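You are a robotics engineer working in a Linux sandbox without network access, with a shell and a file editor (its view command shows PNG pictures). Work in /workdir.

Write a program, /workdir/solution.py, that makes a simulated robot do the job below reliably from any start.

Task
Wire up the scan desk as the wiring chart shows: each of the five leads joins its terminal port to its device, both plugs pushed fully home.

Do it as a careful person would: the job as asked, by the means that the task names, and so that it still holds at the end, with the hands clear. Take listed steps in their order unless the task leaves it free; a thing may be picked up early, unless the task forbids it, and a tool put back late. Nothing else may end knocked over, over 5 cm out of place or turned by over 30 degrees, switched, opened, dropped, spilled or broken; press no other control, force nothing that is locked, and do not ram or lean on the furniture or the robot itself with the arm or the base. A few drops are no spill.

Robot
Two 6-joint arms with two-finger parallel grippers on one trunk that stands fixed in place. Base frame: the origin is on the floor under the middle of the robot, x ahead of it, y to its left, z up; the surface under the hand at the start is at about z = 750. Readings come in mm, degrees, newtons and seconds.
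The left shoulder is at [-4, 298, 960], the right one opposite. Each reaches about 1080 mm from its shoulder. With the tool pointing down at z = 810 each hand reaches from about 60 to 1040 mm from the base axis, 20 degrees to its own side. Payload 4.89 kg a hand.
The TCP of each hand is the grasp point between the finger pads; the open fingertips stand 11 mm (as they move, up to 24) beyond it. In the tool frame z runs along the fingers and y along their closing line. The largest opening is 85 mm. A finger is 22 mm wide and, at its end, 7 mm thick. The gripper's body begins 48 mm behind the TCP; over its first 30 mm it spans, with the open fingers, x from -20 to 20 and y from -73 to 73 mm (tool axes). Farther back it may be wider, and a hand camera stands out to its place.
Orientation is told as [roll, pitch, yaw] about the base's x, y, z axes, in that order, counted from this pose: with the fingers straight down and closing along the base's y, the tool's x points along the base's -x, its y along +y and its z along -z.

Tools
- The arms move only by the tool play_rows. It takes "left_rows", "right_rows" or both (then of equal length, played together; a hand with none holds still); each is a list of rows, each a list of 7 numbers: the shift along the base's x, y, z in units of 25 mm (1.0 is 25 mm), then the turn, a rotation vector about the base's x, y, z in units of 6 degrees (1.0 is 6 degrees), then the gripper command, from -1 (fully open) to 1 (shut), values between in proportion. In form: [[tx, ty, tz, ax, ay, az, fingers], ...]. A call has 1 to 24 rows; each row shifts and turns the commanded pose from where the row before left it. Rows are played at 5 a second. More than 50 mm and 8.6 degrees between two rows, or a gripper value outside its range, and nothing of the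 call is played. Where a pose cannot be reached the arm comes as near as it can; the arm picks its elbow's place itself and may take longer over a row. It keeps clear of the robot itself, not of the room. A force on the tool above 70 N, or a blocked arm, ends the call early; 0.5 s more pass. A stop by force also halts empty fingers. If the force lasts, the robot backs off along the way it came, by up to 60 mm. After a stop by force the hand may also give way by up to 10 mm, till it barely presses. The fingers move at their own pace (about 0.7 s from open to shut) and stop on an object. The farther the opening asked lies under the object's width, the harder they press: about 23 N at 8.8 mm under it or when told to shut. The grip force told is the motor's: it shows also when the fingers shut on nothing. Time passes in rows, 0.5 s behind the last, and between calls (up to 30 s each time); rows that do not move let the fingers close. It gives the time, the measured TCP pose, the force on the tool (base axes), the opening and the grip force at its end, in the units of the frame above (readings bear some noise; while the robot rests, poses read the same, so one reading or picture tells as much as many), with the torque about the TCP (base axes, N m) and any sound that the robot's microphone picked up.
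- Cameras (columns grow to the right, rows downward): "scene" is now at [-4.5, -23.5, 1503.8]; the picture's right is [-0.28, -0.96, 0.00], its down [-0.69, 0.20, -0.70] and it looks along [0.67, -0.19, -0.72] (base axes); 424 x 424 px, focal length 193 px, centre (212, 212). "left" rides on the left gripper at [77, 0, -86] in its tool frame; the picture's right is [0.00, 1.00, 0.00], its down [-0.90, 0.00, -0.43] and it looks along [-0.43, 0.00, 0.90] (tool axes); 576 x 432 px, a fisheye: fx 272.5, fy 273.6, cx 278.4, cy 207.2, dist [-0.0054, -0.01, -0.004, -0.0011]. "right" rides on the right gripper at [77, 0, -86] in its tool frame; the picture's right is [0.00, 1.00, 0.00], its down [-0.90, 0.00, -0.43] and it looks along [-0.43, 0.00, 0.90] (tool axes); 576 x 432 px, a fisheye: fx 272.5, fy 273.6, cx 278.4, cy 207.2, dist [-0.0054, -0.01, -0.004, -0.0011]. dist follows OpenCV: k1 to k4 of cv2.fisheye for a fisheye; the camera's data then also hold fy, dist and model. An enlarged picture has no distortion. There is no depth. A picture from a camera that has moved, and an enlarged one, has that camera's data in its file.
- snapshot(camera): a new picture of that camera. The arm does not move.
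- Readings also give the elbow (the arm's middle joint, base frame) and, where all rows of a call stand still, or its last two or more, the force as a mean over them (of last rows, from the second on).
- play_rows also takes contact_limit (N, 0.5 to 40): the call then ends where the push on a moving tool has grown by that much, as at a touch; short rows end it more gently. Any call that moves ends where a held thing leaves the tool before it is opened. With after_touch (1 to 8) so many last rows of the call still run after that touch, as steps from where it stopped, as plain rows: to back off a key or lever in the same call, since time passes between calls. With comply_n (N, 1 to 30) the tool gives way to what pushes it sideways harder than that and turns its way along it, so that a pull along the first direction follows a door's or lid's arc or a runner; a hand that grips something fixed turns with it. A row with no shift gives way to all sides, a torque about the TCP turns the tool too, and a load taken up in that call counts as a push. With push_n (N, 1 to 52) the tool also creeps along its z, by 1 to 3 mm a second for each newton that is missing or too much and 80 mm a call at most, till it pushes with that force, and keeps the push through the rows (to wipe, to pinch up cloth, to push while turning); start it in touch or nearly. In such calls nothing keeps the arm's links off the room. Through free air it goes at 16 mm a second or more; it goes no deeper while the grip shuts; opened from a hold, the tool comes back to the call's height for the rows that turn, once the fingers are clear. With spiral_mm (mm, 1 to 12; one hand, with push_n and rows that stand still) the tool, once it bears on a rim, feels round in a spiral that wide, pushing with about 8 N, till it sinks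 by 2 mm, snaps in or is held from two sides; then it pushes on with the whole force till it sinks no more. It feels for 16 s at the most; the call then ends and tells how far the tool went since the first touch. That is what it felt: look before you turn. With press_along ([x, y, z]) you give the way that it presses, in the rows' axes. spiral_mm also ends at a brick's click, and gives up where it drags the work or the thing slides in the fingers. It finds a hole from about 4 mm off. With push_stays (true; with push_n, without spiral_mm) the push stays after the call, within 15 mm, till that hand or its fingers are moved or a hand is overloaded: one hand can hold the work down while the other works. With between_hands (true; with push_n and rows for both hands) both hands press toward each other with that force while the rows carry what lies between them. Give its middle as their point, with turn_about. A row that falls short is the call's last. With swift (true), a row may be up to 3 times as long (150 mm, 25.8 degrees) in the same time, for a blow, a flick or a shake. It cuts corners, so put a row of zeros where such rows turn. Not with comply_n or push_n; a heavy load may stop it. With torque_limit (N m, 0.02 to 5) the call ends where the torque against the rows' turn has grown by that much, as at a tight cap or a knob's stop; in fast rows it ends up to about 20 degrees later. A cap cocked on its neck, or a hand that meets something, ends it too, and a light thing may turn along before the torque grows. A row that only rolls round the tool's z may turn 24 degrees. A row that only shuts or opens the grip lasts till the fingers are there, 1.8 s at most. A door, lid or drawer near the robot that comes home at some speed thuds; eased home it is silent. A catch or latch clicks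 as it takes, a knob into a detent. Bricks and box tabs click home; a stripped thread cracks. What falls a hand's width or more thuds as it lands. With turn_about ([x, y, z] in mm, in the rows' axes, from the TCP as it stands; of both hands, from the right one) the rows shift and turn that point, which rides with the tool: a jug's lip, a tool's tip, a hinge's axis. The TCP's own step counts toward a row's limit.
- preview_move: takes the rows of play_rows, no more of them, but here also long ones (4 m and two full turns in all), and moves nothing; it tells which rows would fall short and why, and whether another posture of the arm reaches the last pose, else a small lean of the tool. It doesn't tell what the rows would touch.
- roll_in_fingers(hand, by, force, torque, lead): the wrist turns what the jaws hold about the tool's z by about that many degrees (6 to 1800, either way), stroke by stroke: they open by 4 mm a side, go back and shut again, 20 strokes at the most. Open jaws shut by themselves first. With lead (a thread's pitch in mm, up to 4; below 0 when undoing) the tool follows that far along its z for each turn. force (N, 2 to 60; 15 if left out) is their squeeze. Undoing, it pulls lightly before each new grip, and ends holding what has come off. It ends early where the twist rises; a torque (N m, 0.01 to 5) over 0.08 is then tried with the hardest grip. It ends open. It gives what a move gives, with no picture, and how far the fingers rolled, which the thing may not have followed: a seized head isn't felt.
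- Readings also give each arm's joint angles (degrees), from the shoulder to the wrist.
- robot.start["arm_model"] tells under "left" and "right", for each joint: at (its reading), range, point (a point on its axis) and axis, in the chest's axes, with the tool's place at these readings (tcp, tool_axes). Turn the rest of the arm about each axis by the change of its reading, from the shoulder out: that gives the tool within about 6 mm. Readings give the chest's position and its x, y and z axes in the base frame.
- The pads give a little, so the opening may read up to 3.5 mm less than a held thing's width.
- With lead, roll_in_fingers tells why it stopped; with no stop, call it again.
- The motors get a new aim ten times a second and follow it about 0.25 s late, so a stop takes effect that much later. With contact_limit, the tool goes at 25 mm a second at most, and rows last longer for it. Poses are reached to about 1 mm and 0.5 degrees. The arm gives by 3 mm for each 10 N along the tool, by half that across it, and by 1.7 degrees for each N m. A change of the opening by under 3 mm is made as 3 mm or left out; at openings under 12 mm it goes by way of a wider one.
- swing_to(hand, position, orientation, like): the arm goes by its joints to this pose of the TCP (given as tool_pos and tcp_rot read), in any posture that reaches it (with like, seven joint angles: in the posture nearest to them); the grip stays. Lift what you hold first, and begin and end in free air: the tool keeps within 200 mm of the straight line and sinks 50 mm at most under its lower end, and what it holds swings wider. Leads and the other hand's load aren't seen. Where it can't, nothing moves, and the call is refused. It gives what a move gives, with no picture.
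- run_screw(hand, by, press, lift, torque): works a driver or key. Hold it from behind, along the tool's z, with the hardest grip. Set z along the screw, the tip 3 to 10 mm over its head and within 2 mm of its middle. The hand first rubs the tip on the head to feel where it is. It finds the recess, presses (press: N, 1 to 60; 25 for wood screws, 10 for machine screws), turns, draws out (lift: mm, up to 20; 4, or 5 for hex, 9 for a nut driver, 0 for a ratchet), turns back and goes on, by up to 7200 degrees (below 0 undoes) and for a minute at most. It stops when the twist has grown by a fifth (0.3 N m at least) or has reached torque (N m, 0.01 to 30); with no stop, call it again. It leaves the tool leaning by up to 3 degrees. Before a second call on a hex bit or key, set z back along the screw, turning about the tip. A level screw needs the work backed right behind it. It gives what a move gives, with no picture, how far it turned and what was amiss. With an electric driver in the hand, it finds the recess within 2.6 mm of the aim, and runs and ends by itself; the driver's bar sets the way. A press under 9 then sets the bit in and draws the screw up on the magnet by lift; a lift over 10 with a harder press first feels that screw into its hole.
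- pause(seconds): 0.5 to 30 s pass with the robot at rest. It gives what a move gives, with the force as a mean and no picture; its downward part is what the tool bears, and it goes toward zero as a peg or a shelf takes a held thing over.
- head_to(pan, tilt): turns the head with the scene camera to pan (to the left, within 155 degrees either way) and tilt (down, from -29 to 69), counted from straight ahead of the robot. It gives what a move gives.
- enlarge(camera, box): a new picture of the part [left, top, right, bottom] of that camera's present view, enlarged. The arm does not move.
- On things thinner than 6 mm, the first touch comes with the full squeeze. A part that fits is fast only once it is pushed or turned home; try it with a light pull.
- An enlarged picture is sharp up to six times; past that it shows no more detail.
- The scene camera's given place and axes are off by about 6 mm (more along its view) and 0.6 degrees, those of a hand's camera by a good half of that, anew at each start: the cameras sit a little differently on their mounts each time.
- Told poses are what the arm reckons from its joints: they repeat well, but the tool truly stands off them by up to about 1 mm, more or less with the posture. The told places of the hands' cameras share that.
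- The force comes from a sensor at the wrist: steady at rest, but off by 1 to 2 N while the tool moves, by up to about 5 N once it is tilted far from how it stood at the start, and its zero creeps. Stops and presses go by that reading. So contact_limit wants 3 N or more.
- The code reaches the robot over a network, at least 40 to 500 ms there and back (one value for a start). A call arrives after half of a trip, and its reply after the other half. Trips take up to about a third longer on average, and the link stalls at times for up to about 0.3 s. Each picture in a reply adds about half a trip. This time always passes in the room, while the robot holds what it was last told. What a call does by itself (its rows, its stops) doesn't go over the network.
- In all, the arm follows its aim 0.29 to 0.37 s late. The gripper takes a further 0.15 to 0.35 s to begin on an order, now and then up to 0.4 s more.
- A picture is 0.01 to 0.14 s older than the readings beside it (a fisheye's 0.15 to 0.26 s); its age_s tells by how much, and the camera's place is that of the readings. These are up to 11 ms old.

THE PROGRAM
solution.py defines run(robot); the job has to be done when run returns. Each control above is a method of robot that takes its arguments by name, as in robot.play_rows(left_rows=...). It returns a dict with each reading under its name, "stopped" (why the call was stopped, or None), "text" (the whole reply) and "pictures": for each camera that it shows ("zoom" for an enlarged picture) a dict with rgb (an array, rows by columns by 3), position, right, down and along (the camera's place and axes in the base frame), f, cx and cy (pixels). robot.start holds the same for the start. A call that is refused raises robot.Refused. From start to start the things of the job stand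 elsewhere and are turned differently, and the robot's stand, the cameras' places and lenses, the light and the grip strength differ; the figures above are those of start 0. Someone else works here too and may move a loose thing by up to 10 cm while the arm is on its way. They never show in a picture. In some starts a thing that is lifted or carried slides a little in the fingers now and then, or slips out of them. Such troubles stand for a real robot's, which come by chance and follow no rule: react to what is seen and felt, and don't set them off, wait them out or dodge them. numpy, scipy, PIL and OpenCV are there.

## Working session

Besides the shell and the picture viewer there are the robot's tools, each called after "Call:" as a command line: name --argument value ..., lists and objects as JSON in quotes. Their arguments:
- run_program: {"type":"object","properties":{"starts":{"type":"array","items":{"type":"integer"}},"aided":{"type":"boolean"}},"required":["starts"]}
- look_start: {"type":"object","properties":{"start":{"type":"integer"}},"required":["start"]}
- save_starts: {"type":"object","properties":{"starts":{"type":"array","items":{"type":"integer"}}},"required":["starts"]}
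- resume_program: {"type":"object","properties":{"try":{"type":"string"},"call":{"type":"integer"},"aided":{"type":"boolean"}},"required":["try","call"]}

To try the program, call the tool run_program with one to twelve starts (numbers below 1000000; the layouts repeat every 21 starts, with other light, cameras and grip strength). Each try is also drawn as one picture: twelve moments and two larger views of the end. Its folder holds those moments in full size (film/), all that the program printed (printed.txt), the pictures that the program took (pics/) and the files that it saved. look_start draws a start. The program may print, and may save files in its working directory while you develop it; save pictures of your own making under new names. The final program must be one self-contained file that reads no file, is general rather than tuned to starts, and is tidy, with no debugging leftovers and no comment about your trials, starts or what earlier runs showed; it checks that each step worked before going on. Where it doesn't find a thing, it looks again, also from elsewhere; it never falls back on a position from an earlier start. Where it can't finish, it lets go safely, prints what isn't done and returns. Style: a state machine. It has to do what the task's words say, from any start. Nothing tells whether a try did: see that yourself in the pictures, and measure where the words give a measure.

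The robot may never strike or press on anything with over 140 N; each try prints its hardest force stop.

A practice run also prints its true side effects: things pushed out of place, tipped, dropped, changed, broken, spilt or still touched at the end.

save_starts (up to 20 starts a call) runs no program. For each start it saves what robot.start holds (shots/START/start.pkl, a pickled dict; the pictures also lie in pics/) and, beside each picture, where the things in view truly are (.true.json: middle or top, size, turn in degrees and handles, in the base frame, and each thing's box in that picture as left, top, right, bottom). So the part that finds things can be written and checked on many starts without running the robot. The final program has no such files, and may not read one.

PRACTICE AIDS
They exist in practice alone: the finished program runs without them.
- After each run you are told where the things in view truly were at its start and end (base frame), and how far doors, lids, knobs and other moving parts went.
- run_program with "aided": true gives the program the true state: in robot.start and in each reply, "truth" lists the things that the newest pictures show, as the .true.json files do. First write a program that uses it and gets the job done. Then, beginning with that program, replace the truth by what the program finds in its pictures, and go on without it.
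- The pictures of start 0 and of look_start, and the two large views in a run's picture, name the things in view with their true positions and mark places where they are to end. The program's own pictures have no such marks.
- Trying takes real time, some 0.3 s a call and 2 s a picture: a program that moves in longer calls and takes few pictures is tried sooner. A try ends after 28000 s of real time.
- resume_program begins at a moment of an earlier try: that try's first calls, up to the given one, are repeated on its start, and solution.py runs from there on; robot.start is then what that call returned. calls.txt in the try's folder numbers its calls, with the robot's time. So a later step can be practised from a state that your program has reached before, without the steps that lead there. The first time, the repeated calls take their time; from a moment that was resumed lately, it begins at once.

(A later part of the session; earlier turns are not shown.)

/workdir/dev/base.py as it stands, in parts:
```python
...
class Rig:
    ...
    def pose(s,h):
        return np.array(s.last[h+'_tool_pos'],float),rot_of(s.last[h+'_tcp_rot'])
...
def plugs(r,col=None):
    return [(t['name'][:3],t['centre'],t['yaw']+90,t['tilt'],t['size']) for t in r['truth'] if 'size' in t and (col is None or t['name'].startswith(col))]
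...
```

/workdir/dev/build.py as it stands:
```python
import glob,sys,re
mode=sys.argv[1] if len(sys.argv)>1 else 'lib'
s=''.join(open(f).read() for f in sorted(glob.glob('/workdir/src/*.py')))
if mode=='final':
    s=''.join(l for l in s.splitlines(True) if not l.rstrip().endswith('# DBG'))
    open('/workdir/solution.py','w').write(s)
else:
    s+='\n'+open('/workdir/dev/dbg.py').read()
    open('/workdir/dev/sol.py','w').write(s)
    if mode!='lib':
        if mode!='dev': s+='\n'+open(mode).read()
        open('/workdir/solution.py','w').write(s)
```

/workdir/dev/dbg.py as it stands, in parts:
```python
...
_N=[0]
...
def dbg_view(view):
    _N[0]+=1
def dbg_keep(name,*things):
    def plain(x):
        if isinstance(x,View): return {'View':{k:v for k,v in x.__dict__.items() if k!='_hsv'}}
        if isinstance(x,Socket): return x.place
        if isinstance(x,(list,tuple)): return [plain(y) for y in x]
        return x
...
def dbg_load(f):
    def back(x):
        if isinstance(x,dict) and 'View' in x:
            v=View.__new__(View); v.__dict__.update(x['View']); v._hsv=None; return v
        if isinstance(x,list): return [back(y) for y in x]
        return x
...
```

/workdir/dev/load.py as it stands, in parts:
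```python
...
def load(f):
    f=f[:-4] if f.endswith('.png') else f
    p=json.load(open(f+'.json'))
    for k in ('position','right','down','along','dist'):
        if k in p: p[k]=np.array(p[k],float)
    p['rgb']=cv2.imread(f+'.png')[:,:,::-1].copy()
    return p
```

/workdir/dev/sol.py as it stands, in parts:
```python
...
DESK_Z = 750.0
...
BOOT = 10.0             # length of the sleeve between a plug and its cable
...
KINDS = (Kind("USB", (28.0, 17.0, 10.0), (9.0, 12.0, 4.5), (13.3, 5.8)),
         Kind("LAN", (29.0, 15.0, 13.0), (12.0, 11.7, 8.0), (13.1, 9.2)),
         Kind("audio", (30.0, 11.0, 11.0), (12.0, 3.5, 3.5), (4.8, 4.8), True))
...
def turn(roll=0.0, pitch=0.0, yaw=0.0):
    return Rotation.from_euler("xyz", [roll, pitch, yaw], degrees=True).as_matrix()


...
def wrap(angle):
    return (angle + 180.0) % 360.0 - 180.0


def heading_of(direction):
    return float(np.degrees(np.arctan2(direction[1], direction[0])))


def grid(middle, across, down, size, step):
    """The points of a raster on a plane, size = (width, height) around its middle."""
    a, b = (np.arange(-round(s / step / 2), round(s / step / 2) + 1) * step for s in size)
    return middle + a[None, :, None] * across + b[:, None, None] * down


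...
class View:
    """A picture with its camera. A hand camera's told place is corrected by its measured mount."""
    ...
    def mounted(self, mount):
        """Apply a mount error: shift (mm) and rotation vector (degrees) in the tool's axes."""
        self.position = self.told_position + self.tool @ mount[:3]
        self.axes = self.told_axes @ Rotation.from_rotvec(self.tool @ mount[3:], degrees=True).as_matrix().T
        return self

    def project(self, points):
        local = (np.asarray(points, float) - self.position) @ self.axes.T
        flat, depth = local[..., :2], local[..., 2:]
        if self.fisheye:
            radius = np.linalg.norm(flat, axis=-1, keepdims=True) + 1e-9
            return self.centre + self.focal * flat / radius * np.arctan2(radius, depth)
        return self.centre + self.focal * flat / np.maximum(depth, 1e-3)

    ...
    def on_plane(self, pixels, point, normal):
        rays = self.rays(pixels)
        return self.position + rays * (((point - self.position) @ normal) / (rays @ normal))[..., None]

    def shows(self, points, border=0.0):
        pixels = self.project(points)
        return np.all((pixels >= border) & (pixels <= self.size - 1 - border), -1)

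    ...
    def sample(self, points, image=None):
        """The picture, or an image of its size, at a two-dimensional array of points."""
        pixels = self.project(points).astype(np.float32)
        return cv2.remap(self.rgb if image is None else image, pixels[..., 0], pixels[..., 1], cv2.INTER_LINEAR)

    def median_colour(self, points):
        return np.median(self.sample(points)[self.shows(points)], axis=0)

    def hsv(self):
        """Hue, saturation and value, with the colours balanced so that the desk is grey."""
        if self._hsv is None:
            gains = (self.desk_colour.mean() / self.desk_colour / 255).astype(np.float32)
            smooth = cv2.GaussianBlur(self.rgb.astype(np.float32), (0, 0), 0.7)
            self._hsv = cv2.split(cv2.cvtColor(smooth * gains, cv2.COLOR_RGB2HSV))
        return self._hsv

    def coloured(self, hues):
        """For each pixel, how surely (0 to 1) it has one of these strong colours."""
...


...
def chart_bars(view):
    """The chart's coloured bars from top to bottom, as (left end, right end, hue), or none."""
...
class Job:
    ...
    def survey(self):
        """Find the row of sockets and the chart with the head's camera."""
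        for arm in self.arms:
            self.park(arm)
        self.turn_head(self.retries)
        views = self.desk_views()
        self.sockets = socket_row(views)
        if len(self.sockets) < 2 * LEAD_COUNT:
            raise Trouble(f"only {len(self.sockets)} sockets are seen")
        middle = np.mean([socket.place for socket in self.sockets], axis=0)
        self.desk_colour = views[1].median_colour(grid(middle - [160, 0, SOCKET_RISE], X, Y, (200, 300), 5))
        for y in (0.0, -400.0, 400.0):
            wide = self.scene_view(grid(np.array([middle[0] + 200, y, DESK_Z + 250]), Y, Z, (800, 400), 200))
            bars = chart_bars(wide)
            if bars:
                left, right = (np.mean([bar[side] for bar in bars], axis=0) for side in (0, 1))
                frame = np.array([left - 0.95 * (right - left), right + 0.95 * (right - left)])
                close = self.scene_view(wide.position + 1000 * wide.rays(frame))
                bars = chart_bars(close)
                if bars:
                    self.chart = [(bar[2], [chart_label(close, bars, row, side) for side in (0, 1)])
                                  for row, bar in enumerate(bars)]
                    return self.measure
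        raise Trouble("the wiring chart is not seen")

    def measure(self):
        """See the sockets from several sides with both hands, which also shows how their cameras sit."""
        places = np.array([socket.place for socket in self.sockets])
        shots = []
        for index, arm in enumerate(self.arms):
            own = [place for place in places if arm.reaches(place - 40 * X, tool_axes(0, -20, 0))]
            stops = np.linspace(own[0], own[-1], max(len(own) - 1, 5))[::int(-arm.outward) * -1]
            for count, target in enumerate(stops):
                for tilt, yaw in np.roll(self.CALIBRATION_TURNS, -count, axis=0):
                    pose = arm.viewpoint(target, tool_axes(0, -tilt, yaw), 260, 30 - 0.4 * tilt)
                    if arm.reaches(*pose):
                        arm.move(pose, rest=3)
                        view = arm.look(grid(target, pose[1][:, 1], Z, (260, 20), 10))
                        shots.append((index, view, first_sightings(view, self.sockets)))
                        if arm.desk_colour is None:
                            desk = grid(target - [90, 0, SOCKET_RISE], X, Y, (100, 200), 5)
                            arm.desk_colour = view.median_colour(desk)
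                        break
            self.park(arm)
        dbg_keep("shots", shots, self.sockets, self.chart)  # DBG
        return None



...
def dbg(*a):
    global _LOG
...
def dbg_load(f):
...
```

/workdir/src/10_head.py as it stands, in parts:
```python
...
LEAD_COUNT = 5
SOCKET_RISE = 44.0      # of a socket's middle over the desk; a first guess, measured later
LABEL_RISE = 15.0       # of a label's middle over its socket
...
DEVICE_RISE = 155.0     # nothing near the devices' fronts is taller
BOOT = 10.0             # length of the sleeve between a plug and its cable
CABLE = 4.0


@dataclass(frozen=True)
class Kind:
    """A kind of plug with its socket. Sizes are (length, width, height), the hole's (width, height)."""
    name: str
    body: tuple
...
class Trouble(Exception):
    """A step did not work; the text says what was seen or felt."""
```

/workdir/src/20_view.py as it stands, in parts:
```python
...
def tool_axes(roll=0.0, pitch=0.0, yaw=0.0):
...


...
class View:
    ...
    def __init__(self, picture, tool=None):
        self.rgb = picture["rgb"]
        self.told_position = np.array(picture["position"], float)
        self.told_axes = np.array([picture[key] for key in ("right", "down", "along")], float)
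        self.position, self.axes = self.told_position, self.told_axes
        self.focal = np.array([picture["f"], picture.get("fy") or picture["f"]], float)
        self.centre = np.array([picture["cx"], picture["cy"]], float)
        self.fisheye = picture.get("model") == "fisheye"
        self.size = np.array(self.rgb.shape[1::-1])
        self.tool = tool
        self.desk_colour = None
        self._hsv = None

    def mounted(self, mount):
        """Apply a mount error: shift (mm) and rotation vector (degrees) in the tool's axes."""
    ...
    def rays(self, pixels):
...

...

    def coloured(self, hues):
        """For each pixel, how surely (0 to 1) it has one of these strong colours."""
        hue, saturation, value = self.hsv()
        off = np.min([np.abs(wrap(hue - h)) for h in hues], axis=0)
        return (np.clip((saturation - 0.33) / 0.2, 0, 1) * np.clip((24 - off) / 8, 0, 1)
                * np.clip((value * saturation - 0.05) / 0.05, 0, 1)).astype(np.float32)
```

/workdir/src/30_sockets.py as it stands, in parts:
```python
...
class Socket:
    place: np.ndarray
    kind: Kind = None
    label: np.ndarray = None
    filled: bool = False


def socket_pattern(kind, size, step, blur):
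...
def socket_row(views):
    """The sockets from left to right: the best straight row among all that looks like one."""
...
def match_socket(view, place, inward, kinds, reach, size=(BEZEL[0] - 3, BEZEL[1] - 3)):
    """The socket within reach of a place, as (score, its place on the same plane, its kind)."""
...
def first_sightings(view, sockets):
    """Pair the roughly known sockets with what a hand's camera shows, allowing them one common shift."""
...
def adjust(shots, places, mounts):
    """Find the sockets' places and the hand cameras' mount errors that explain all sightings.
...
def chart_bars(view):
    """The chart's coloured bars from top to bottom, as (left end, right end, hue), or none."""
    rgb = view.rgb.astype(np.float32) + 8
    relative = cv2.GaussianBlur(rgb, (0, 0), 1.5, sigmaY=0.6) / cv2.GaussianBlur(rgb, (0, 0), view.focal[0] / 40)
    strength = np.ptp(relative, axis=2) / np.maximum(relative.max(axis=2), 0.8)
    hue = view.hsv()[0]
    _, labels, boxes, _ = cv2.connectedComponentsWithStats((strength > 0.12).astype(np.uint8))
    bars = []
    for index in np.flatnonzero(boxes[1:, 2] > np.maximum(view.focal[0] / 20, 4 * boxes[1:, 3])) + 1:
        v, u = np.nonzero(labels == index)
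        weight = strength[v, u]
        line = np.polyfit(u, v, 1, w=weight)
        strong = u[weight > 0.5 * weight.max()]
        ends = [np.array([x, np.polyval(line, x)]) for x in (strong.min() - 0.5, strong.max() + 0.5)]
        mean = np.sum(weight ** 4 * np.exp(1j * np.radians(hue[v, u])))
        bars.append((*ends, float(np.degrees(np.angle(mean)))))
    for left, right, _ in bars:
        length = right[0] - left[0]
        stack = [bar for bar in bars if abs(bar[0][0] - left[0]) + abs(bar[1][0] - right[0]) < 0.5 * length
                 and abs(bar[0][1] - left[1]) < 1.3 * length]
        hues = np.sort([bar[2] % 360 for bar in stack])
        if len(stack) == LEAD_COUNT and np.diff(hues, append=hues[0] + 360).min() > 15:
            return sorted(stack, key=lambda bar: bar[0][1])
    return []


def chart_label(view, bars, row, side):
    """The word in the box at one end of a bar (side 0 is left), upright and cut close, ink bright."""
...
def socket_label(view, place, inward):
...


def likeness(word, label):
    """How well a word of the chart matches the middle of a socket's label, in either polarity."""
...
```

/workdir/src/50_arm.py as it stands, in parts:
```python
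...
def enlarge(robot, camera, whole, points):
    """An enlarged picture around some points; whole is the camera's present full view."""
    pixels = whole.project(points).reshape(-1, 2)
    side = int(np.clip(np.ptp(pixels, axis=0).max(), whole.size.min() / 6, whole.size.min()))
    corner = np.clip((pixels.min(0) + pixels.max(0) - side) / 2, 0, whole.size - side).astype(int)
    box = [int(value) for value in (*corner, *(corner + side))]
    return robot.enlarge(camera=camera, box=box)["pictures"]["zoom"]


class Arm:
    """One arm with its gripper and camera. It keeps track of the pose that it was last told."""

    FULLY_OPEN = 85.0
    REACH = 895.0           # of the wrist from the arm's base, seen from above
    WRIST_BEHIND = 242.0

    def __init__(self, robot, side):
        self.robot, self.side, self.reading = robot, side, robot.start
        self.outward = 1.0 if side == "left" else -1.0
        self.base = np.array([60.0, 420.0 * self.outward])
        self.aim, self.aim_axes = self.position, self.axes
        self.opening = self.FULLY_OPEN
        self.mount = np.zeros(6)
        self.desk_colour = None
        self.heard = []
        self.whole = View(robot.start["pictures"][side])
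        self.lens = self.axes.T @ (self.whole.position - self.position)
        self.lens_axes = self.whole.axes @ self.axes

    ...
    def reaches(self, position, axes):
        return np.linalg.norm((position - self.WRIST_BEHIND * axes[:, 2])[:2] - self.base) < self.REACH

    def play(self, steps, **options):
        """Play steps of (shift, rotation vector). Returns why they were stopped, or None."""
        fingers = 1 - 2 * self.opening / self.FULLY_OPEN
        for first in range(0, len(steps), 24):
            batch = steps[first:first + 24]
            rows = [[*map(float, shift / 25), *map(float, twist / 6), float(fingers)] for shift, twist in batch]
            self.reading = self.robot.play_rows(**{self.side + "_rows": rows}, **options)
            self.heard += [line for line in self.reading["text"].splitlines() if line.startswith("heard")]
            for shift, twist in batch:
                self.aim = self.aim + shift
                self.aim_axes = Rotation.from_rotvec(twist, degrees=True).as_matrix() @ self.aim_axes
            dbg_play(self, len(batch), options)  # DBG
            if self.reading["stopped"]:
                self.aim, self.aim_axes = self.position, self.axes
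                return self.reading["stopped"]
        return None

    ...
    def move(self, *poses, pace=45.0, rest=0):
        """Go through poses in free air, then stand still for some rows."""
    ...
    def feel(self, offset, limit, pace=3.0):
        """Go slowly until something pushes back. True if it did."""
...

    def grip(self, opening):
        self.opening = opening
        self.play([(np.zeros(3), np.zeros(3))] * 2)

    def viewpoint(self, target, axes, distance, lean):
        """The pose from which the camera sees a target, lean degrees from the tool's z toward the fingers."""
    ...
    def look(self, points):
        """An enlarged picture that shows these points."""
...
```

```bash
cd /workdir
cat > src/40_plugs.py <<'E'
# ---------------------------------------------------------------- plugs and cables

@dataclass
class Plug:
    """A plug's pose. place is the middle of its body's front; the axes point ahead, left and up."""
    kind: Kind
    place: np.ndarray
    axes: np.ndarray

    @staticmethod
    def lying(kind, place, heading, roll=0.0):
        rise = kind.body[1 if roll else 2] / 2
        return Plug(kind, np.array([place[0], place[1], DESK_Z + rise]), turn(roll, 0, heading))

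    def at(self, local):
        return self.place + np.asarray(local, float) @ self.axes.T

    def moved(self, change):
        """The plug shifted along and turned about its own axes, about its body's middle."""
        middle = np.array([-self.kind.body[0] / 2, 0.0, 0.0])
        axes = self.axes @ Rotation.from_rotvec(change[3:], degrees=True).as_matrix()
        return Plug(self.kind, self.at(middle + change[:3]) - axes @ middle, axes)

    def seen_from(self, position, axes):
        return Plug(self.kind, axes.T @ (self.place - position), axes.T @ self.axes)

    def carried_to(self, position, axes):
        return Plug(self.kind, position + axes @ self.place, axes @ self.axes)

    @property
    def heading(self):
        return heading_of(self.axes[:, 0])

    @property
    def middle(self):
        return self.at([-self.kind.body[0] / 2, 0, 0])

    @property
    def nose(self):
        return self.at([self.kind.tip[0], 0, 0])

    @property
    def tail(self):
        return self.at([-self.kind.body[0] - BOOT, 0, 0])

    @property
    def on_its_side(self):
        return not self.kind.round and abs(self.axes[2, 1]) > 0.7


@dataclass(eq=False)
class Lead:
    name: str
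    hue: float
    other_hues: list
    kind: Kind
    sockets: list                                   # the left one first
    loose: list = field(default_factory=list)       # its plugs that were last seen lying about

    @property
    def hues(self):
        return [self.hue, *self.other_hues]

    @property
    def empty_sockets(self):
        return [socket for socket in self.sockets if not socket.filled]


def rod(start, end, start_width, end_width):
    angles = np.linspace(0, 2 * np.pi, 24, endpoint=False)
    return np.array([[x, width / 2 * np.cos(a), width / 2 * np.sin(a)]
                     for x, width in ((start, start_width), (end, end_width)) for a in angles])


def body_corners(kind, inset=0.0):
    """Points whose hull is a plug's body, in the plug's axes."""
    length, width, height = np.array(kind.body) - 2 * inset
    if kind.round:
        return rod(-inset, -inset - length, width, width)
    return np.array([[x, y, z] for x in (-inset, -inset - length)
                     for y in (-width / 2, width / 2) for z in (-height / 2, height / 2)])


def plug_pattern(view, plug, reach):
    """How a plug would look on a map of the desk at 1 mm to a cell: weights for its inside and its rim."""
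    def drawn(local):
        flat = view.on_plane(view.project(plug.at(local)), plug.middle, Z) - plug.middle
        image = np.zeros((2 * reach + 1, 2 * reach + 1), np.uint8)
        cv2.fillConvexPoly(image, cv2.convexHull(np.round((flat[:, :2] + reach) * 16).astype(np.int32)), 1, shift=4)
        return image

    rear = -plug.kind.body[0]
    body, boot = drawn(body_corners(plug.kind, 0.8)), drawn(rod(rear, rear - BOOT - 3, 6, 2))
    cable = drawn(rod(rear, rear - BOOT - 12, 7, 14))
    near, far = (cv2.dilate(body, cv2.getStructuringElement(cv2.MORPH_ELLIPSE, (n, n))) for n in (3, 11))
    rim, boot = far & ~near & ~cable & 1, boot & ~body & 1
    return (0.85 * body / body.sum() + 0.15 * boot / max(boot.sum(), 1) - rim / rim.sum()).astype(np.float32)


def find_plugs(view, lead, middle, size):
    """The lead's plugs that lie on a piece of the desk, as (score, plug), the surest first."""
    middle = np.array([middle[0], middle[1], DESK_Z + lead.kind.body[2] / 2])
    points = grid(middle, X, Y, size, 1.0)
    own = view.sample(points, view.coloured([lead.hue]))
    covered = view.sample(points, view.coloured(lead.other_hues))
    image = np.maximum(own, 0.5 * covered)
    headings = np.arange(-180, 180, 8)
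    scores = []
    for heading in headings:
        plug = Plug.lying(lead.kind, middle + turn(0, 0, heading) @ [lead.kind.body[0] / 2, 0, 0], heading)
        scores.append(cv2.filter2D(image, -1, plug_pattern(view, plug, 44), borderType=cv2.BORDER_CONSTANT))
    best, choice = np.max(scores, axis=0), np.argmax(scores, axis=0)
    found = []
    for _ in range(3):
        _, score, _, (u, v) = cv2.minMaxLoc(best)
        heading = headings[choice[v, u]]
        plug = Plug.lying(lead.kind, points[v, u] + turn(0, 0, heading) @ [lead.kind.body[0] / 2, 0, 0], heading)
        if score > 0.5 and view.shows(np.array([plug.nose, plug.tail])).all():
            found.append((score, plug))
        for along in (-12, 0, 12):
            cv2.circle(best, tuple(int(c) for c in (u, v) + along * plug.axes[:2, 0]), 11, 0.0, -1)
    return found


def outline_edges(view, plug, own, other, reach):
    """Points of the body's outline, their outward directions in the picture, and where its edge is seen."""
    rounding = 1.5
    corners = body_corners(plug.kind, rounding)
    pixels = view.project(plug.at(corners))
    hull = cv2.convexHull(pixels.astype(np.float32), returnPoints=False).ravel()
    scale = view.scale(plug.middle)
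    points, normals = [], []
    for a, b in zip(hull, np.roll(hull, -1)):
        side = pixels[b] - pixels[a]
        length = np.linalg.norm(side)
        count = int(length * scale / 0.8 + 0.6)
        for share in (np.arange(count) + 0.5) / max(count, 1):
            points.append(corners[a] + share * (corners[b] - corners[a]))
            normals.append(np.array([side[1], -side[0]]) / length)
    points, normals = np.array(points), np.array(normals)
    steps = np.arange(-reach, reach + 0.05, 0.1)
    scales = ((plug.at(points) - view.position) @ view.axes[2] / view.focal[0])[:, None]
    lines = (view.project(plug.at(points))[:, None] + normals[:, None] * ((steps + rounding) / scales)[..., None])
    lines = lines.astype(np.float32)
    inside, covered = (cv2.remap(image, lines[..., 0], lines[..., 1], cv2.INTER_LINEAR) for image in (own, other))
    crossing = (inside[:, :-1] >= 0.5) & (inside[:, 1:] < 0.5)
    nearest = np.argmin(np.where(crossing, np.abs(steps[:-1]), np.inf), axis=1)
    rows = np.arange(len(points))
    before, after = inside[rows, nearest], inside[rows, nearest + 1]
    offset = steps[nearest] + 0.1 * (before - 0.5) / np.maximum(before - after, 1e-6)
    edges = view.project(plug.at(points)) + normals * offset[:, None] / scales
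    open_view = (covered.max(axis=1) < 0.5) & view.shows(plug.at(points), 4)
    seen = crossing.any(axis=1) & open_view
    share = np.sum(seen & (np.abs(offset) < 0.6)) / max(open_view.sum(), 0.5 * len(points))
    return points[seen], normals[seen] * scales[seen], edges[seen], share


def fit_plug(views, lead, guess, spread, start=None, reaches=(5.0, 3.0, 1.5, 1.0)):
    """The pose near a guess whose outline fits the views, and the share of the outline that does.

    spread tells how far off the guess may be, along and about the plug's own axes.
    """
    masks = [(view.coloured([lead.hue]), view.coloured(lead.other_hues)) for view in views]
    change = np.zeros(6) if start is None else start
    for reach in reaches:
        edges = [outline_edges(view, guess.moved(change), *mask, reach) for view, mask in zip(views, masks)]

        def residuals(values):
            plug = guess.moved(values)
            misses = np.concatenate([np.sum((view.project(plug.at(points)) - seen) * normals, axis=1)
                                     for view, (points, normals, seen, _) in zip(views, edges)]) / (reach / 5)
            return np.concatenate([0.5 * np.sign(misses) * np.sqrt(np.log1p(misses ** 2)), values / spread])

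        change = least_squares(residuals, change, x_scale=np.minimum(spread, 2), diff_step=None, max_nfev=12).x
    plug = guess.moved(change)
    return plug, float(np.mean([outline_edges(view, plug, *mask, 1.0)[3] for view, mask in zip(views, masks)]))


def fit_lying_plug(views, lead, rough):
    """Fit a plug that lies on the desk, flat or on its side."""
    spread = np.array([8.0, 8.0, 2.0, 0.1 if lead.kind.round else 6.0, 5.0, 15.0])
    fits = [fit_plug(views, lead, Plug.lying(lead.kind, rough.place, rough.heading, roll), spread)
            for roll in ((0,) if lead.kind.round else (0, 90))]
    return max(fits, key=lambda fit: fit[1] - 0.04 * fit[0].on_its_side)


E
python dev/build.py && cat > dev/t5.py <<'E'
import sys,time; sys.path.insert(0,'/workdir/dev')
from sol import *
np.set_printoptions(precision=1,suppress=True,linewidth=200)
H={'blue':-135,'green':133,'red':1,'yellow':39,'purple':-82}; K={'yellow':1,'purple':2}
MM={15:[[ 4.,-0.69,-0.25,-0.08,0.22,-0.04],[2.79,-2.98,-5.77,0.03,-0.48,-0.09]],18:[[1.26,0.81,-4.11,0.13,-0.06,0.18],[-0.01,-0.68,1.7,-0.21,-0.02,0.18]]}
def draw(v,plug,half=32):
    im=v.rgb[...,::-1].copy()
    px=v.project(plug.at(body_corners(plug.kind,1.5))); m=np.zeros(im.shape[:2],np.uint8)
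    cv2.fillConvexPoly(m,cv2.convexHull(np.round(px*16).astype(np.int32)),1,shift=4)
    d=cv2.distanceTransform(1-m,cv2.DIST_L2,5); im[np.abs(d-1.5/v.scale(plug.middle))<0.5]=255
    c=v.project(plug.middle); h=half/v.scale(plug.middle)
    return cv2.resize(cv2.getRectSubPix(im,(int(2*h),int(2*h)),tuple(map(float,c))),(200,200))[::-1,::-1]
if __name__=='__main__':
  out=[]
  for s in (15,18):
    row=[[],[]]
    for p,side,vs in dbg_load(f'/workdir/runs/012_start{s}/plugs.pkl')[0]:
        n=p['name'].split()[0]; lead=Lead(n,H[n],[h for k,h in H.items() if k!=n],KINDS[K.get(n,0)],[])
        for v in vs: v.mounted(np.array(MM[s][side=='right']))
        t=time.time(); f=find_plugs(vs[0],lead,np.array(p['centre']),(300,300)); t1=time.time()
        r=min(f,key=lambda x:np.linalg.norm(x[1].middle-p['centre']))[1]
        pl,q=fit_lying_plug(vs[1:],lead,r); t2=time.time()
        p1,q1=fit_lying_plug(vs[:1],lead,r)
        c=(pl.nose+pl.tail)/2
        e=Rotation.from_matrix(pl.axes).as_euler('xyz',degrees=True)
        print(s,n,[round(x[0],2) for x in f],'%.2f %.2f'%(t1-t,t2-t1),'q %.2f'%q,'err',c-p['centre'],'z %.1f'%c[2],e-[0,0,p['yaw']+90],'| wide q %.2f'%q1,p1.place-pl.place,p1.on_its_side)
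        row[0].append(draw(vs[1],pl)); row[1].append(draw(vs[2],pl))
    out+= [np.hstack(r) for r in row]
  cv2.imwrite('/workdir/view/t.png',np.vstack(out))
E
python dev/t5.py
```

```text
15 green [0.67] 0.23 0.12 q 0.54 err [ 0.3 -0.1 -0.5] z 754.5 [-8.2  0.4 -0.9] | wide q 0.78 [-5.   0.8 14.3] True
15 green [0.72, 0.6] 0.19 0.12 q 0.67 err [ 0.6  1.6 -1.4] z 753.6 [18.7 -0.3 -0.5] | wide q 0.76 [-6.2  0.  13.5] True
15 blue [0.9, 0.86] 0.20 0.12 q 0.87 err [-0.2  0.6  0.2] z 755.2 [-6.4 -0.8 -0.6] | wide q 0.87 [ 0.4 -0.  -1.3] False
15 red [0.96, 0.95] 0.20 0.12 q 0.90 err [-0.6  0.9  0.3] z 755.3 [-3.9  1.1 -0.5] | wide q 0.87 [ 0.2  0.1 -1. ] False
15 yellow [0.95, 0.93] 0.20 0.13 q 0.81 err [-1.1  0.5  0.5] z 756.5 [-0.2  0.2 -0.5] | wide q 0.84 [-0.4 -0.1  0.8] False
15 purple [0.94, 0.92, 0.56] 0.20 0.07 q 0.89 err [-0.7  1.2 -0.2] z 754.8 [-0.   0.3  0.2] | wide q 0.51 [-0.1 -0.7 -0.7] False
18 green [0.56, 0.52] 0.19 0.12 q 0.65 err [ 0.8 -0.4 -2.3] z 752.7 [-14.3   0.2  -0.3] | wide q 0.43 [-7.8 -0.5 11. ] True
18 green [0.57] 0.19 0.13 q 0.59 err [-0.9  0.1  1.2] z 756.2 [22.2  0.4 -0.2] | wide q 0.74 [-7.1 -0.8 15.1] True
18 blue [0.98, 0.93] 0.19 0.12 q 0.90 err [-0.5  0.4  0.3] z 755.3 [2.4 0.5 0.3] | wide q 0.86 [ 0.1 -0.4 -0.5] False
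18 red [0.98, 0.95] 0.20 0.13 q 0.89 err [-1.2  0.3  0.7] z 755.7 [6.2 0.8 0.5] | wide q 0.87 [ 0.3 -0.3 -1.2] False
18 yellow [0.96, 0.94] 0.19 0.12 q 0.81 err [-1.4 -0.  -0.2] z 756.8 [-0.3 -0.2  0.1] | wide q 0.85 [-0.2 -0.2 -0.3] False
18 purple [0.93, 0.89, 0.58] 0.19 0.06 q 0.91 err [-1.5  0.6  0.3] z 755.3 [-0.  -0.7 -0.1] | wide q 0.87 [ 0.2 -0.4 -2.3] False
```

View /workdir/view/t.png

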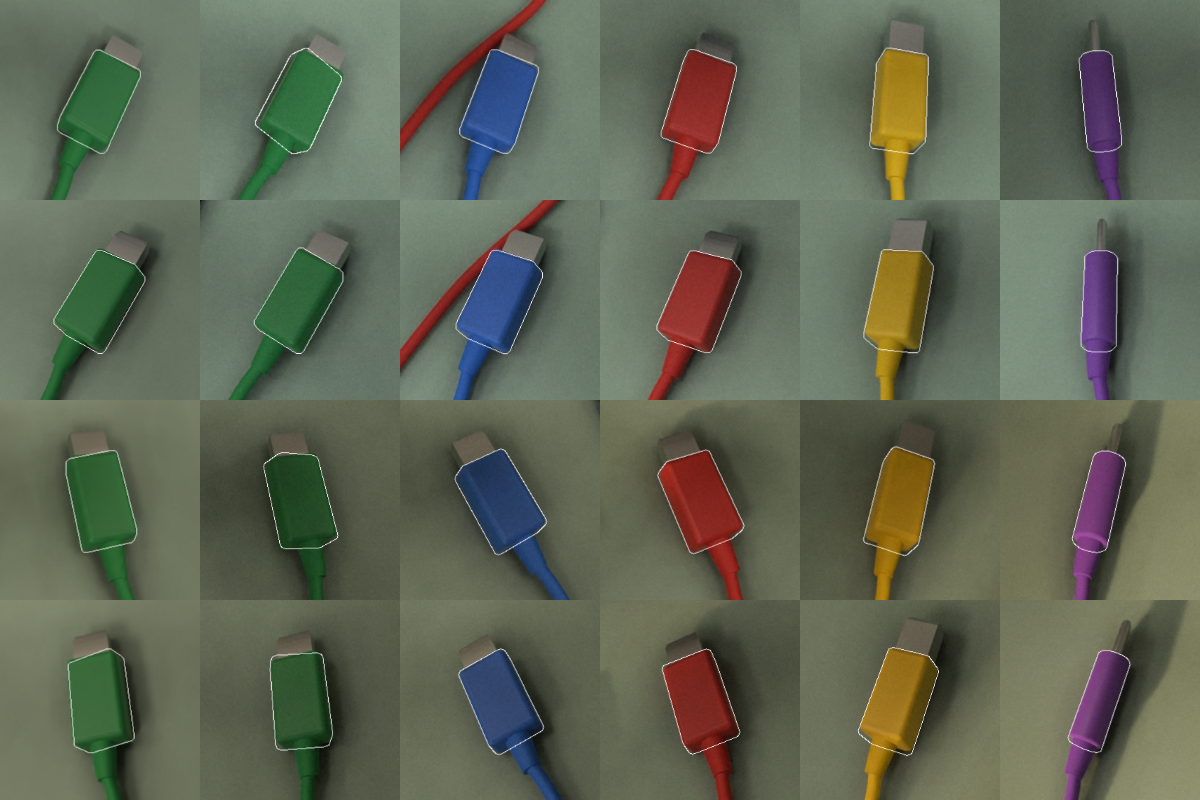

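```bash
cd /workdir && cat > dev/t6.py <<'E'
import sys,time; sys.path.insert(0,'/workdir/dev')
from sol import *; from load import load
np.set_printoptions(precision=2,suppress=True,linewidth=200)
for s in (15,18):
    for p,side,vs in dbg_load(f'/workdir/runs/012_start{s}/plugs.pkl')[0]:
        v=vs[1]; h,S,V=v.hsv(); c=v.size//2
        box=S[c[1]-120:c[1]+120,c[0]-120:c[0]+120]; m=box>0.6*np.percentile(box,95)
        print(s,p['name'],'hue',np.percentile(wrap(h[c[1]-120:c[1]+120,c[0]-120:c[0]+120][m]),[5,50,95]),'S',np.percentile(box[m],[10,50,95]),'desk S',np.percentile(S,[50,85]))
for s in range(12):
    d=f'/workdir/runs/005_start{s}/pics/'
    v=View(load(d+'007_zoom')); view=View(load(d+'006_zoom'))
    v.desk_colour=view.desk_colour=v.median_colour(grid(np.array([750,-100,750.]),X,Y,(250,400),5))
    bars=chart_bars(view); S=view.hsv()[1]; r=[]
    for a,b,h in bars:
        q=(a+(b-a)*np.linspace(0,1,100)[:,None]).round().astype(int); r.append(np.percentile(S[q[:,1],q[:,0]],90))
    h,S,V=v.hsv(); l=[]
    for _,_,hh in bars[:3]:
        m=(np.abs(wrap(h-hh))<24)&(S>0.25)&(V>0.15); m[:170]=0; l.append((round(float(np.percentile(S[m],90)),2),round(float(np.median(wrap(h[m]-hh))))))
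    print(s,np.array(r),l)
E
python dev/t6.py
```

```text
15 green plug hue [135.44 137.18 139.42] S [0.44 0.48 0.61] desk S [0.01 0.02]
15 green plug hue [135.71 138.15 140.68] S [0.46 0.5  0.61] desk S [0.02 0.04]
15 blue plug hue [-136.69 -134.48    0.39] S [0.64 0.69 0.78] desk S [0.02 0.45]
15 red plug hue [-1.62 -0.25  1.39] S [0.69 0.73 0.78] desk S [0.01 0.03]
15 yellow plug hue [36.36 38.08 39.61] S [0.7  0.83 0.89] desk S [0.01 0.03]
15 purple plug hue [-85.52 -83.49 -81.7 ] S [0.54 0.59 0.63] desk S [0.02 0.03]
18 green plug hue [131.96 135.73 137.53] S [0.42 0.48 0.59] desk S [0.01 0.02]
18 green plug hue [135.95 139.96 142.99] S [0.48 0.53 0.65] desk S [0.1  0.12]
18 blue plug hue [-136.71 -134.78 -133.05] S [0.67 0.71 0.76] desk S [0.1  0.12]
18 red plug hue [-2.32 -0.32  1.67] S [0.68 0.73 0.78] desk S [0.08 0.1 ]
18 yellow plug hue [38.35 39.97 41.23] S [0.75 0.86 0.94] desk S [0.06 0.09]
18 purple plug hue [-90.2  -81.95 -80.48] S [0.55 0.62 0.64] desk S [0.02 0.04]
0 [0.72 0.61 0.77 0.89 0.62] [(0.69, -1), (0.54, 2), (0.73, 0)]
1 [0.72 0.61 0.77 0.89 0.61] [(0.67, 0), (0.53, 2), (0.72, -1)]Traceback (most recent call last):
  File "/workdir/dev/t6.py", line 18, in <module>
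    m=(np.abs(wrap(h-hh))<24)&(S>0.25)&(V>0.15); m[:170]=0; l.append((round(float(np.percentile(S[m],90)),2),round(float(np.median(wrap(h[m]-hh))))))
                                                                                  ~~~~~~~~~~~~~^^^^^^^^^
    return _quantile_unchecked(
        a, q, axis, out, overwrite_input, method, keepdims, weights)
    return _ureduce(a,
                    func=_quantile_ureduce_func,
    ...<5 lines>...
                    overwrite_input=overwrite_input,
                    method=method)
    r = func(a, **kwargs)
    result = _quantile(arr,
                       quantiles=q,
    ...<2 lines>...
                       out=out,
                       weights=wgt)
    slices_having_nans = np.isnan(arr[-1, ...])
                                  ~~~^^^^^^^^^
IndexError: index -1 is out of bounds for axis 0 with size 0
```

```bash
cd /workdir && python - <<'E'
s=open('src/20_view.py').read()
a=s.index("    def coloured(self, hues):")
s=s[:a]+'''    def coloured(self, colours):
        """For each pixel, how surely (0 to 1) it has one of these colours, given as (hue, saturation)."""
        hue, saturation, value = self.hsv()
        for colour in set(colours) - set(self._masks):
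            self._masks[colour] = (np.clip((saturation - 0.47 * colour[1]) / 0.16 + 0.5, 0, 1)
                                   * np.clip((22 - np.abs(wrap(hue - colour[0]))) / 8, 0, 1)
                                   * np.clip((value * saturation - 0.04) / 0.04, 0, 1)).astype(np.float32)
        return np.max([self._masks[colour] for colour in colours], axis=0)


'''
s=s.replace("        self._hsv = None\n\n    def mounted","        self._hsv, self._masks = None, {}\n\n    def mounted")
open('src/20_view.py','w').write(s)
s=open('src/30_sockets.py').read()
s=s.replace("as (left end, right end, hue), or none","as (left end, right end, (hue, saturation)), or none")
s=s.replace("    hue = view.hsv()[0]\n","    hue, saturation, _ = view.hsv()\n")
s=s.replace("bars.append((*ends, float(np.degrees(np.angle(mean)))))","bars.append((*ends, (float(np.degrees(np.angle(mean))), float(np.percentile(saturation[v, u], 90)))))")
s=s.replace("np.sort([bar[2] % 360","np.sort([bar[2][0] % 360")
s=s.replace('''    kind: Kind = None
    label: np.ndarray = None
    filled: bool = False
''','''    kind: Kind = None
    label: np.ndarray = None
    filled: bool = False
    failures: int = 0
''')
open('src/30_sockets.py','w').write(s)
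s=open('src/40_plugs.py').read()
s=s.replace("lead.other_hues","lead.other_colours").replace("[lead.hue]","[lead.colour]")
a=s.index("@dataclass(eq=False)\nclass Lead"); b=s.index("def rod(")
s=s[:a]+'''@dataclass(eq=False)
class Lead:
    row: int                                        # of the chart
    colour: tuple
    other_colours: list
    kind: Kind
    sockets: list                                   # the left one first
    loose: list = field(default_factory=list)       # its plugs that were last seen lying about

    @property
    def colours(self):
        return [self.colour, *self.other_colours]

    @property
    def empty_sockets(self):
        return [socket for socket in self.sockets if not socket.filled]

    def pairs(self):
        """Which loose plug goes to which socket, as (socket, plug), such that the ends don't cross."""
        if len(self.loose) == len(self.empty_sockets):
            return list(zip(self.empty_sockets, sorted(self.loose, key=lambda plug: -plug.tail[1])))
        return [(min(self.empty_sockets, key=lambda socket: np.linalg.norm(socket.place - plug.place)), plug)
                for plug in self.loose]


'''+s[b:]
s=s.replace('''def fit_plug(views, lead, guess, spread, start=None, reaches=(5.0, 3.0, 1.5, 1.0)):''','''def fit_plug(views, lead, guess, spread, reaches=(5.0, 3.0, 1.5, 1.0)):''')
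s=s.replace("    change = np.zeros(6) if start is None else start\n","    change = np.zeros(6)\n").replace(", diff_step=None","")
s=s.replace("spread = np.array([8.0, 8.0, 2.0, 0.1 if lead.kind.round else 6.0, 5.0, 15.0])","spread = np.array([8.0, 8.0, 1.5, 0.1 if lead.kind.round else 3.0, 4.0, 15.0])")
s+='''def trace_cable(view, lead, plug, length):
    """Points along a plug's cable, 4 mm apart, from its boot on."""
    mask = view.coloured([lead.colour])
    point, heading = np.array([*plug.tail[:2], DESK_Z + CABLE / 2]), plug.heading + 180
    path = [point]
    while len(path) * 4 < length:
        turns = np.arange(-30.0, 31.0, 3.0)
        ahead = np.stack([np.cos(np.radians(heading + turns)), np.sin(np.radians(heading + turns)), 0 * turns], -1)
        fan = point + ahead[:, None] * np.arange(2.0, 15.0)[None, :, None]
        cover = view.sample(fan, mask).mean(axis=1)
        if cover.max() < 0.3:
            break
        best = np.argmax(np.convolve(cover, np.ones(5) / 5, "same") - np.abs(turns) / 600)
        point, heading = point + 4 * ahead[best], heading + turns[best]
        path.append(point)
    return np.array(path)


# ---------------------------------------------------------------- where the fingers can go

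@dataclass
class Hold:
    """A pose of the hand around something of a given width, with the opening to get there."""
    position: np.ndarray
    axes: np.ndarray
    width: float
    opening: float
    floor: float = 0.0          # what is lower than this over the desk is passed over

    def finger_points(self):
        """Points that fill the room which the fingers need, with a margin, to come down and to shut."""
        points = [[x, side * y, FINGER_TIP - up]
                  for up in (-1, 1, 3, 5, 8, 11, 14, 18, 22, 26, 30, 35, 40, 45, 50)
                  for y in np.arange(self.width / 2 + 2, self.opening / 2 + (9.1 if up < 6 else 15.1), 1.5)
                  for x in np.arange(-12.5, 13, 2.5) for side in (-1, 1)]
        points = self.position + np.array(points) @ self.axes.T
        return points[points[:, 2] > DESK_Z + max(self.floor, 1.0)]

    def crowding(self, views, lead):
        return occupied(views, self.finger_points(), lead.colours).sum()


def occupied(views, points, colours):
    """Which points have one of the colours in all the views."""
    return np.all([view.sample(points[None], view.coloured(colours))[0] > 0.5 for view in views], axis=0)


def cover_of(views, lead, plug):
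    """Where along a plug, from the front of its body, another lead lies on it."""
    along = np.arange(-plug.kind.body[0] - BOOT, plug.kind.tip[0], 1.0)
    top = plug.kind.body[1 if plug.on_its_side else 2] / 2
    tops = np.where((along < 0) & (along > -plug.kind.body[0]), top, 2.5)
    return along[np.any([occupied(views, plug.at(along[:, None] * X) + (tops + rise)[:, None] * Z, lead.other_colours)
                         for rise in (0.0, 2.0, 4.0)], axis=0)]


def working_holds(plug):
    """Holds from which a plug can be pushed home: leaning back, with the fingers behind the body's front."""
    axes = tool_axes(0, -TILT, plug.heading)
    position = plug.place - HOLD_BEHIND * (turn(0, 0, plug.heading) @ X)
    position[2] = plug.middle[2] - plug.kind.body[2] / 2 + HOLD_RISE
    return [Hold(position, axes, plug.kind.body[1], plug.kind.body[1] + slack) for slack in (12.0, 6.0)]


def moving_holds(plug, cable):
    """Holds that are only good for shifting a plug, the firmest first, as (hold, how far along the plug)."""
    def upright(point, heading, rise, width, floor=0.0):
        yaw = wrap(heading) if abs(wrap(heading)) <= 90 else wrap(heading + 180)
        position = np.array([point[0], point[1], DESK_Z + rise + FINGER_TIP])
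        return Hold(position, tool_axes(0, 0, yaw), width, max(width + 7, 14.0), floor)

    length, width = plug.kind.body[0], plug.kind.body[2 if plug.on_its_side else 1]
    raised = max(plug.middle[2] - DESK_Z - plug.kind.body[1 if plug.on_its_side else 2] / 2, 0.0)
    spots = sorted(np.arange(-length - 4, 5.0, 3.0), key=lambda along: abs(along + length / 2))
    holds = [(upright(plug.at(along * X), plug.heading, rise, width, floor), along)
             for rise, floor in ((1.0 + raised, 0.0), (CABLE + 0.3, 8.5)) for along in spots]
    for index in range(1, len(cable) - 3):
        behind, ahead = cable[index + 3], cable[max(index - 3, 0)]
        holds.append((upright((behind + ahead + 2 * cable[index]) / 4, heading_of(ahead - behind), 0.0, CABLE + 2),
                      -length - BOOT - 4.0 * index))
    return holds


'''
open('src/40_plugs.py','w').write(s)
s=open('src/10_head.py').read()
s=s.replace("CABLE = 4.0\n",'''CABLE = 4.0

FINGER_TIP = 24.3       # beyond the TCP, with the fingers nearly shut
TILT = 20.0             # the hand leans back so far while it holds a plug, to stay clear of the devices
HOLD_BEHIND = 22.2      # the TCP is then so far behind the front of the plug's body
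HOLD_RISE = 27.5        # and so far over its underside
''')
open('src/10_head.py','w').write(s)
s=open('src/50_arm.py').read()
s=s.replace('''    REACH = 895.0           # of the wrist from the arm's base, seen from above
    WRIST_BEHIND = 242.0
''','''    # The corners of the fingers, the knuckles, the gripper's body and the camera, in the tool's axes.
    CORNERS = np.array([[x, side * y, z] for side in (-1, 1) for x, y, z in (
        (11, 22, 24), (-11, 22, 24), (20, 52, -40), (-20, 52, -40), (-53, 25, -78), (-53, 25, -122),
        (88, 22, -78), (101, 22, -106))], float)
''')
s=s.replace("np.array([60.0, 420.0 * self.outward])","np.array([60.0, 420.0 if side == \"left\" else -420.0, 960.0])").replace('''        self.outward = 1.0 if side == "left" else -1.0
''','')
s=s.replace('''        return np.linalg.norm((position - self.WRIST_BEHIND * axes[:, 2])[:2] - self.base) < self.REACH
''','''        """Whether the wrist, 242 mm behind the TCP, is within the span of the arm's two long links."""
        x, y, z = position - 242 * axes[:, 2] - self.base
        return np.hypot(np.sqrt(max(x * x + y * y - 134 ** 2, 0)) - 100, z) < 797
''')
s=s.replace("        self.heard = []\n","        self.heard = \"\"\n")
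s=s.replace('''self.heard += [line for line in self.reading["text"].splitlines() if line.startswith("heard")]''','''self.heard += "".join(line for line in self.reading["text"].splitlines() if line.startswith("heard"))''')
s=s.replace('''    def grip(self, opening):''','''    def relax(self):
        """Stop pressing: aim at where the hand is."""
        self.play([(self.position - self.aim, np.zeros(3)), (np.zeros(3), np.zeros(3))])

    def grip(self, opening):''')
open('src/50_arm.py','w').write(s)
s=open('dev/dbg.py').read()
s=s.replace("if k!='_hsv'","if k not in('_hsv','_masks')").replace("v._hsv=None;","v._hsv=None; v._masks={};")
s=s.replace("    _N[0]+=1\n","    _N[0]+=1; view.number=_N[0]\n    _VIEWS[_N[0]]={k:v for k,v in view.__dict__.items() if k not in('_hsv','_masks','rgb')}; pickle.dump(_VIEWS,open('views.pkl','wb'))\n").replace("_N=[0]\n","_N=[0]; _VIEWS={}\n")
s+='''def dbg_plug(p):
    e=Rotation.from_matrix(p.axes).as_euler('xyz',degrees=True)
    return '(%.1f %.1f %.1f | %.1f %.1f %.1f)'%(*p.place,*e)
def dbg_truth(arm,lead,plug):
    t=[x for x in arm.robot_last.get('truth',[]) if x['name'].endswith('plug')] if hasattr(arm,'robot_last') else []
    c=(plug.nose+plug.tail)/2
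    if t:
        x=min(t,key=lambda x:np.linalg.norm(np.array(x['centre'])-c)); dbg('      truth',x['name'],'err',c-x['centre'],'hd',x['yaw']+90,'tilt',x['tilt'],x.get('foot_top_z'))
'''
open('dev/dbg.py','w').write(s)
E
cat > src/60_job.py <<'E'
# ---------------------------------------------------------------- the job

class Job:
    """The state machine. Each state is a method that returns the next state, or None at the end."""

    HEAD_POSES = ((-8, 35), (-22, 33), (8, 37))                     # (pan, tilt), one after the other
    STRIPS = (140.0, -200.0, -540.0)                                # the desk is surveyed in strips along y
    MEASURING_TURNS = ((45, 0), (22, 35), (22, -35), (8, 0))        # the tool's (tilt, yaw)
    WORK_OPENING = 30.0
    STANDOFF = 15.0
    MOST_FAILURES = 7                                               # for one socket
    MOST_SHIFTS = 4                                                 # of one plug, in a row
    MOST_LOOKS = 4                                                  # at the sockets and the chart, or at the result

    def __init__(self, robot):
        self.robot = robot
        self.arms = (Arm(robot, "left"), Arm(robot, "right"))
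        self.scene = self.desk_colour = self.chart = None
        self.sockets, self.leads = [], []
        self.inward = X                                             # into the sockets
        self.looks = self.overviews = self.checks = self.shifts = 0
        # What is being worked on:
        self.arm = self.lead = self.socket = self.plug = None
        self.views = []
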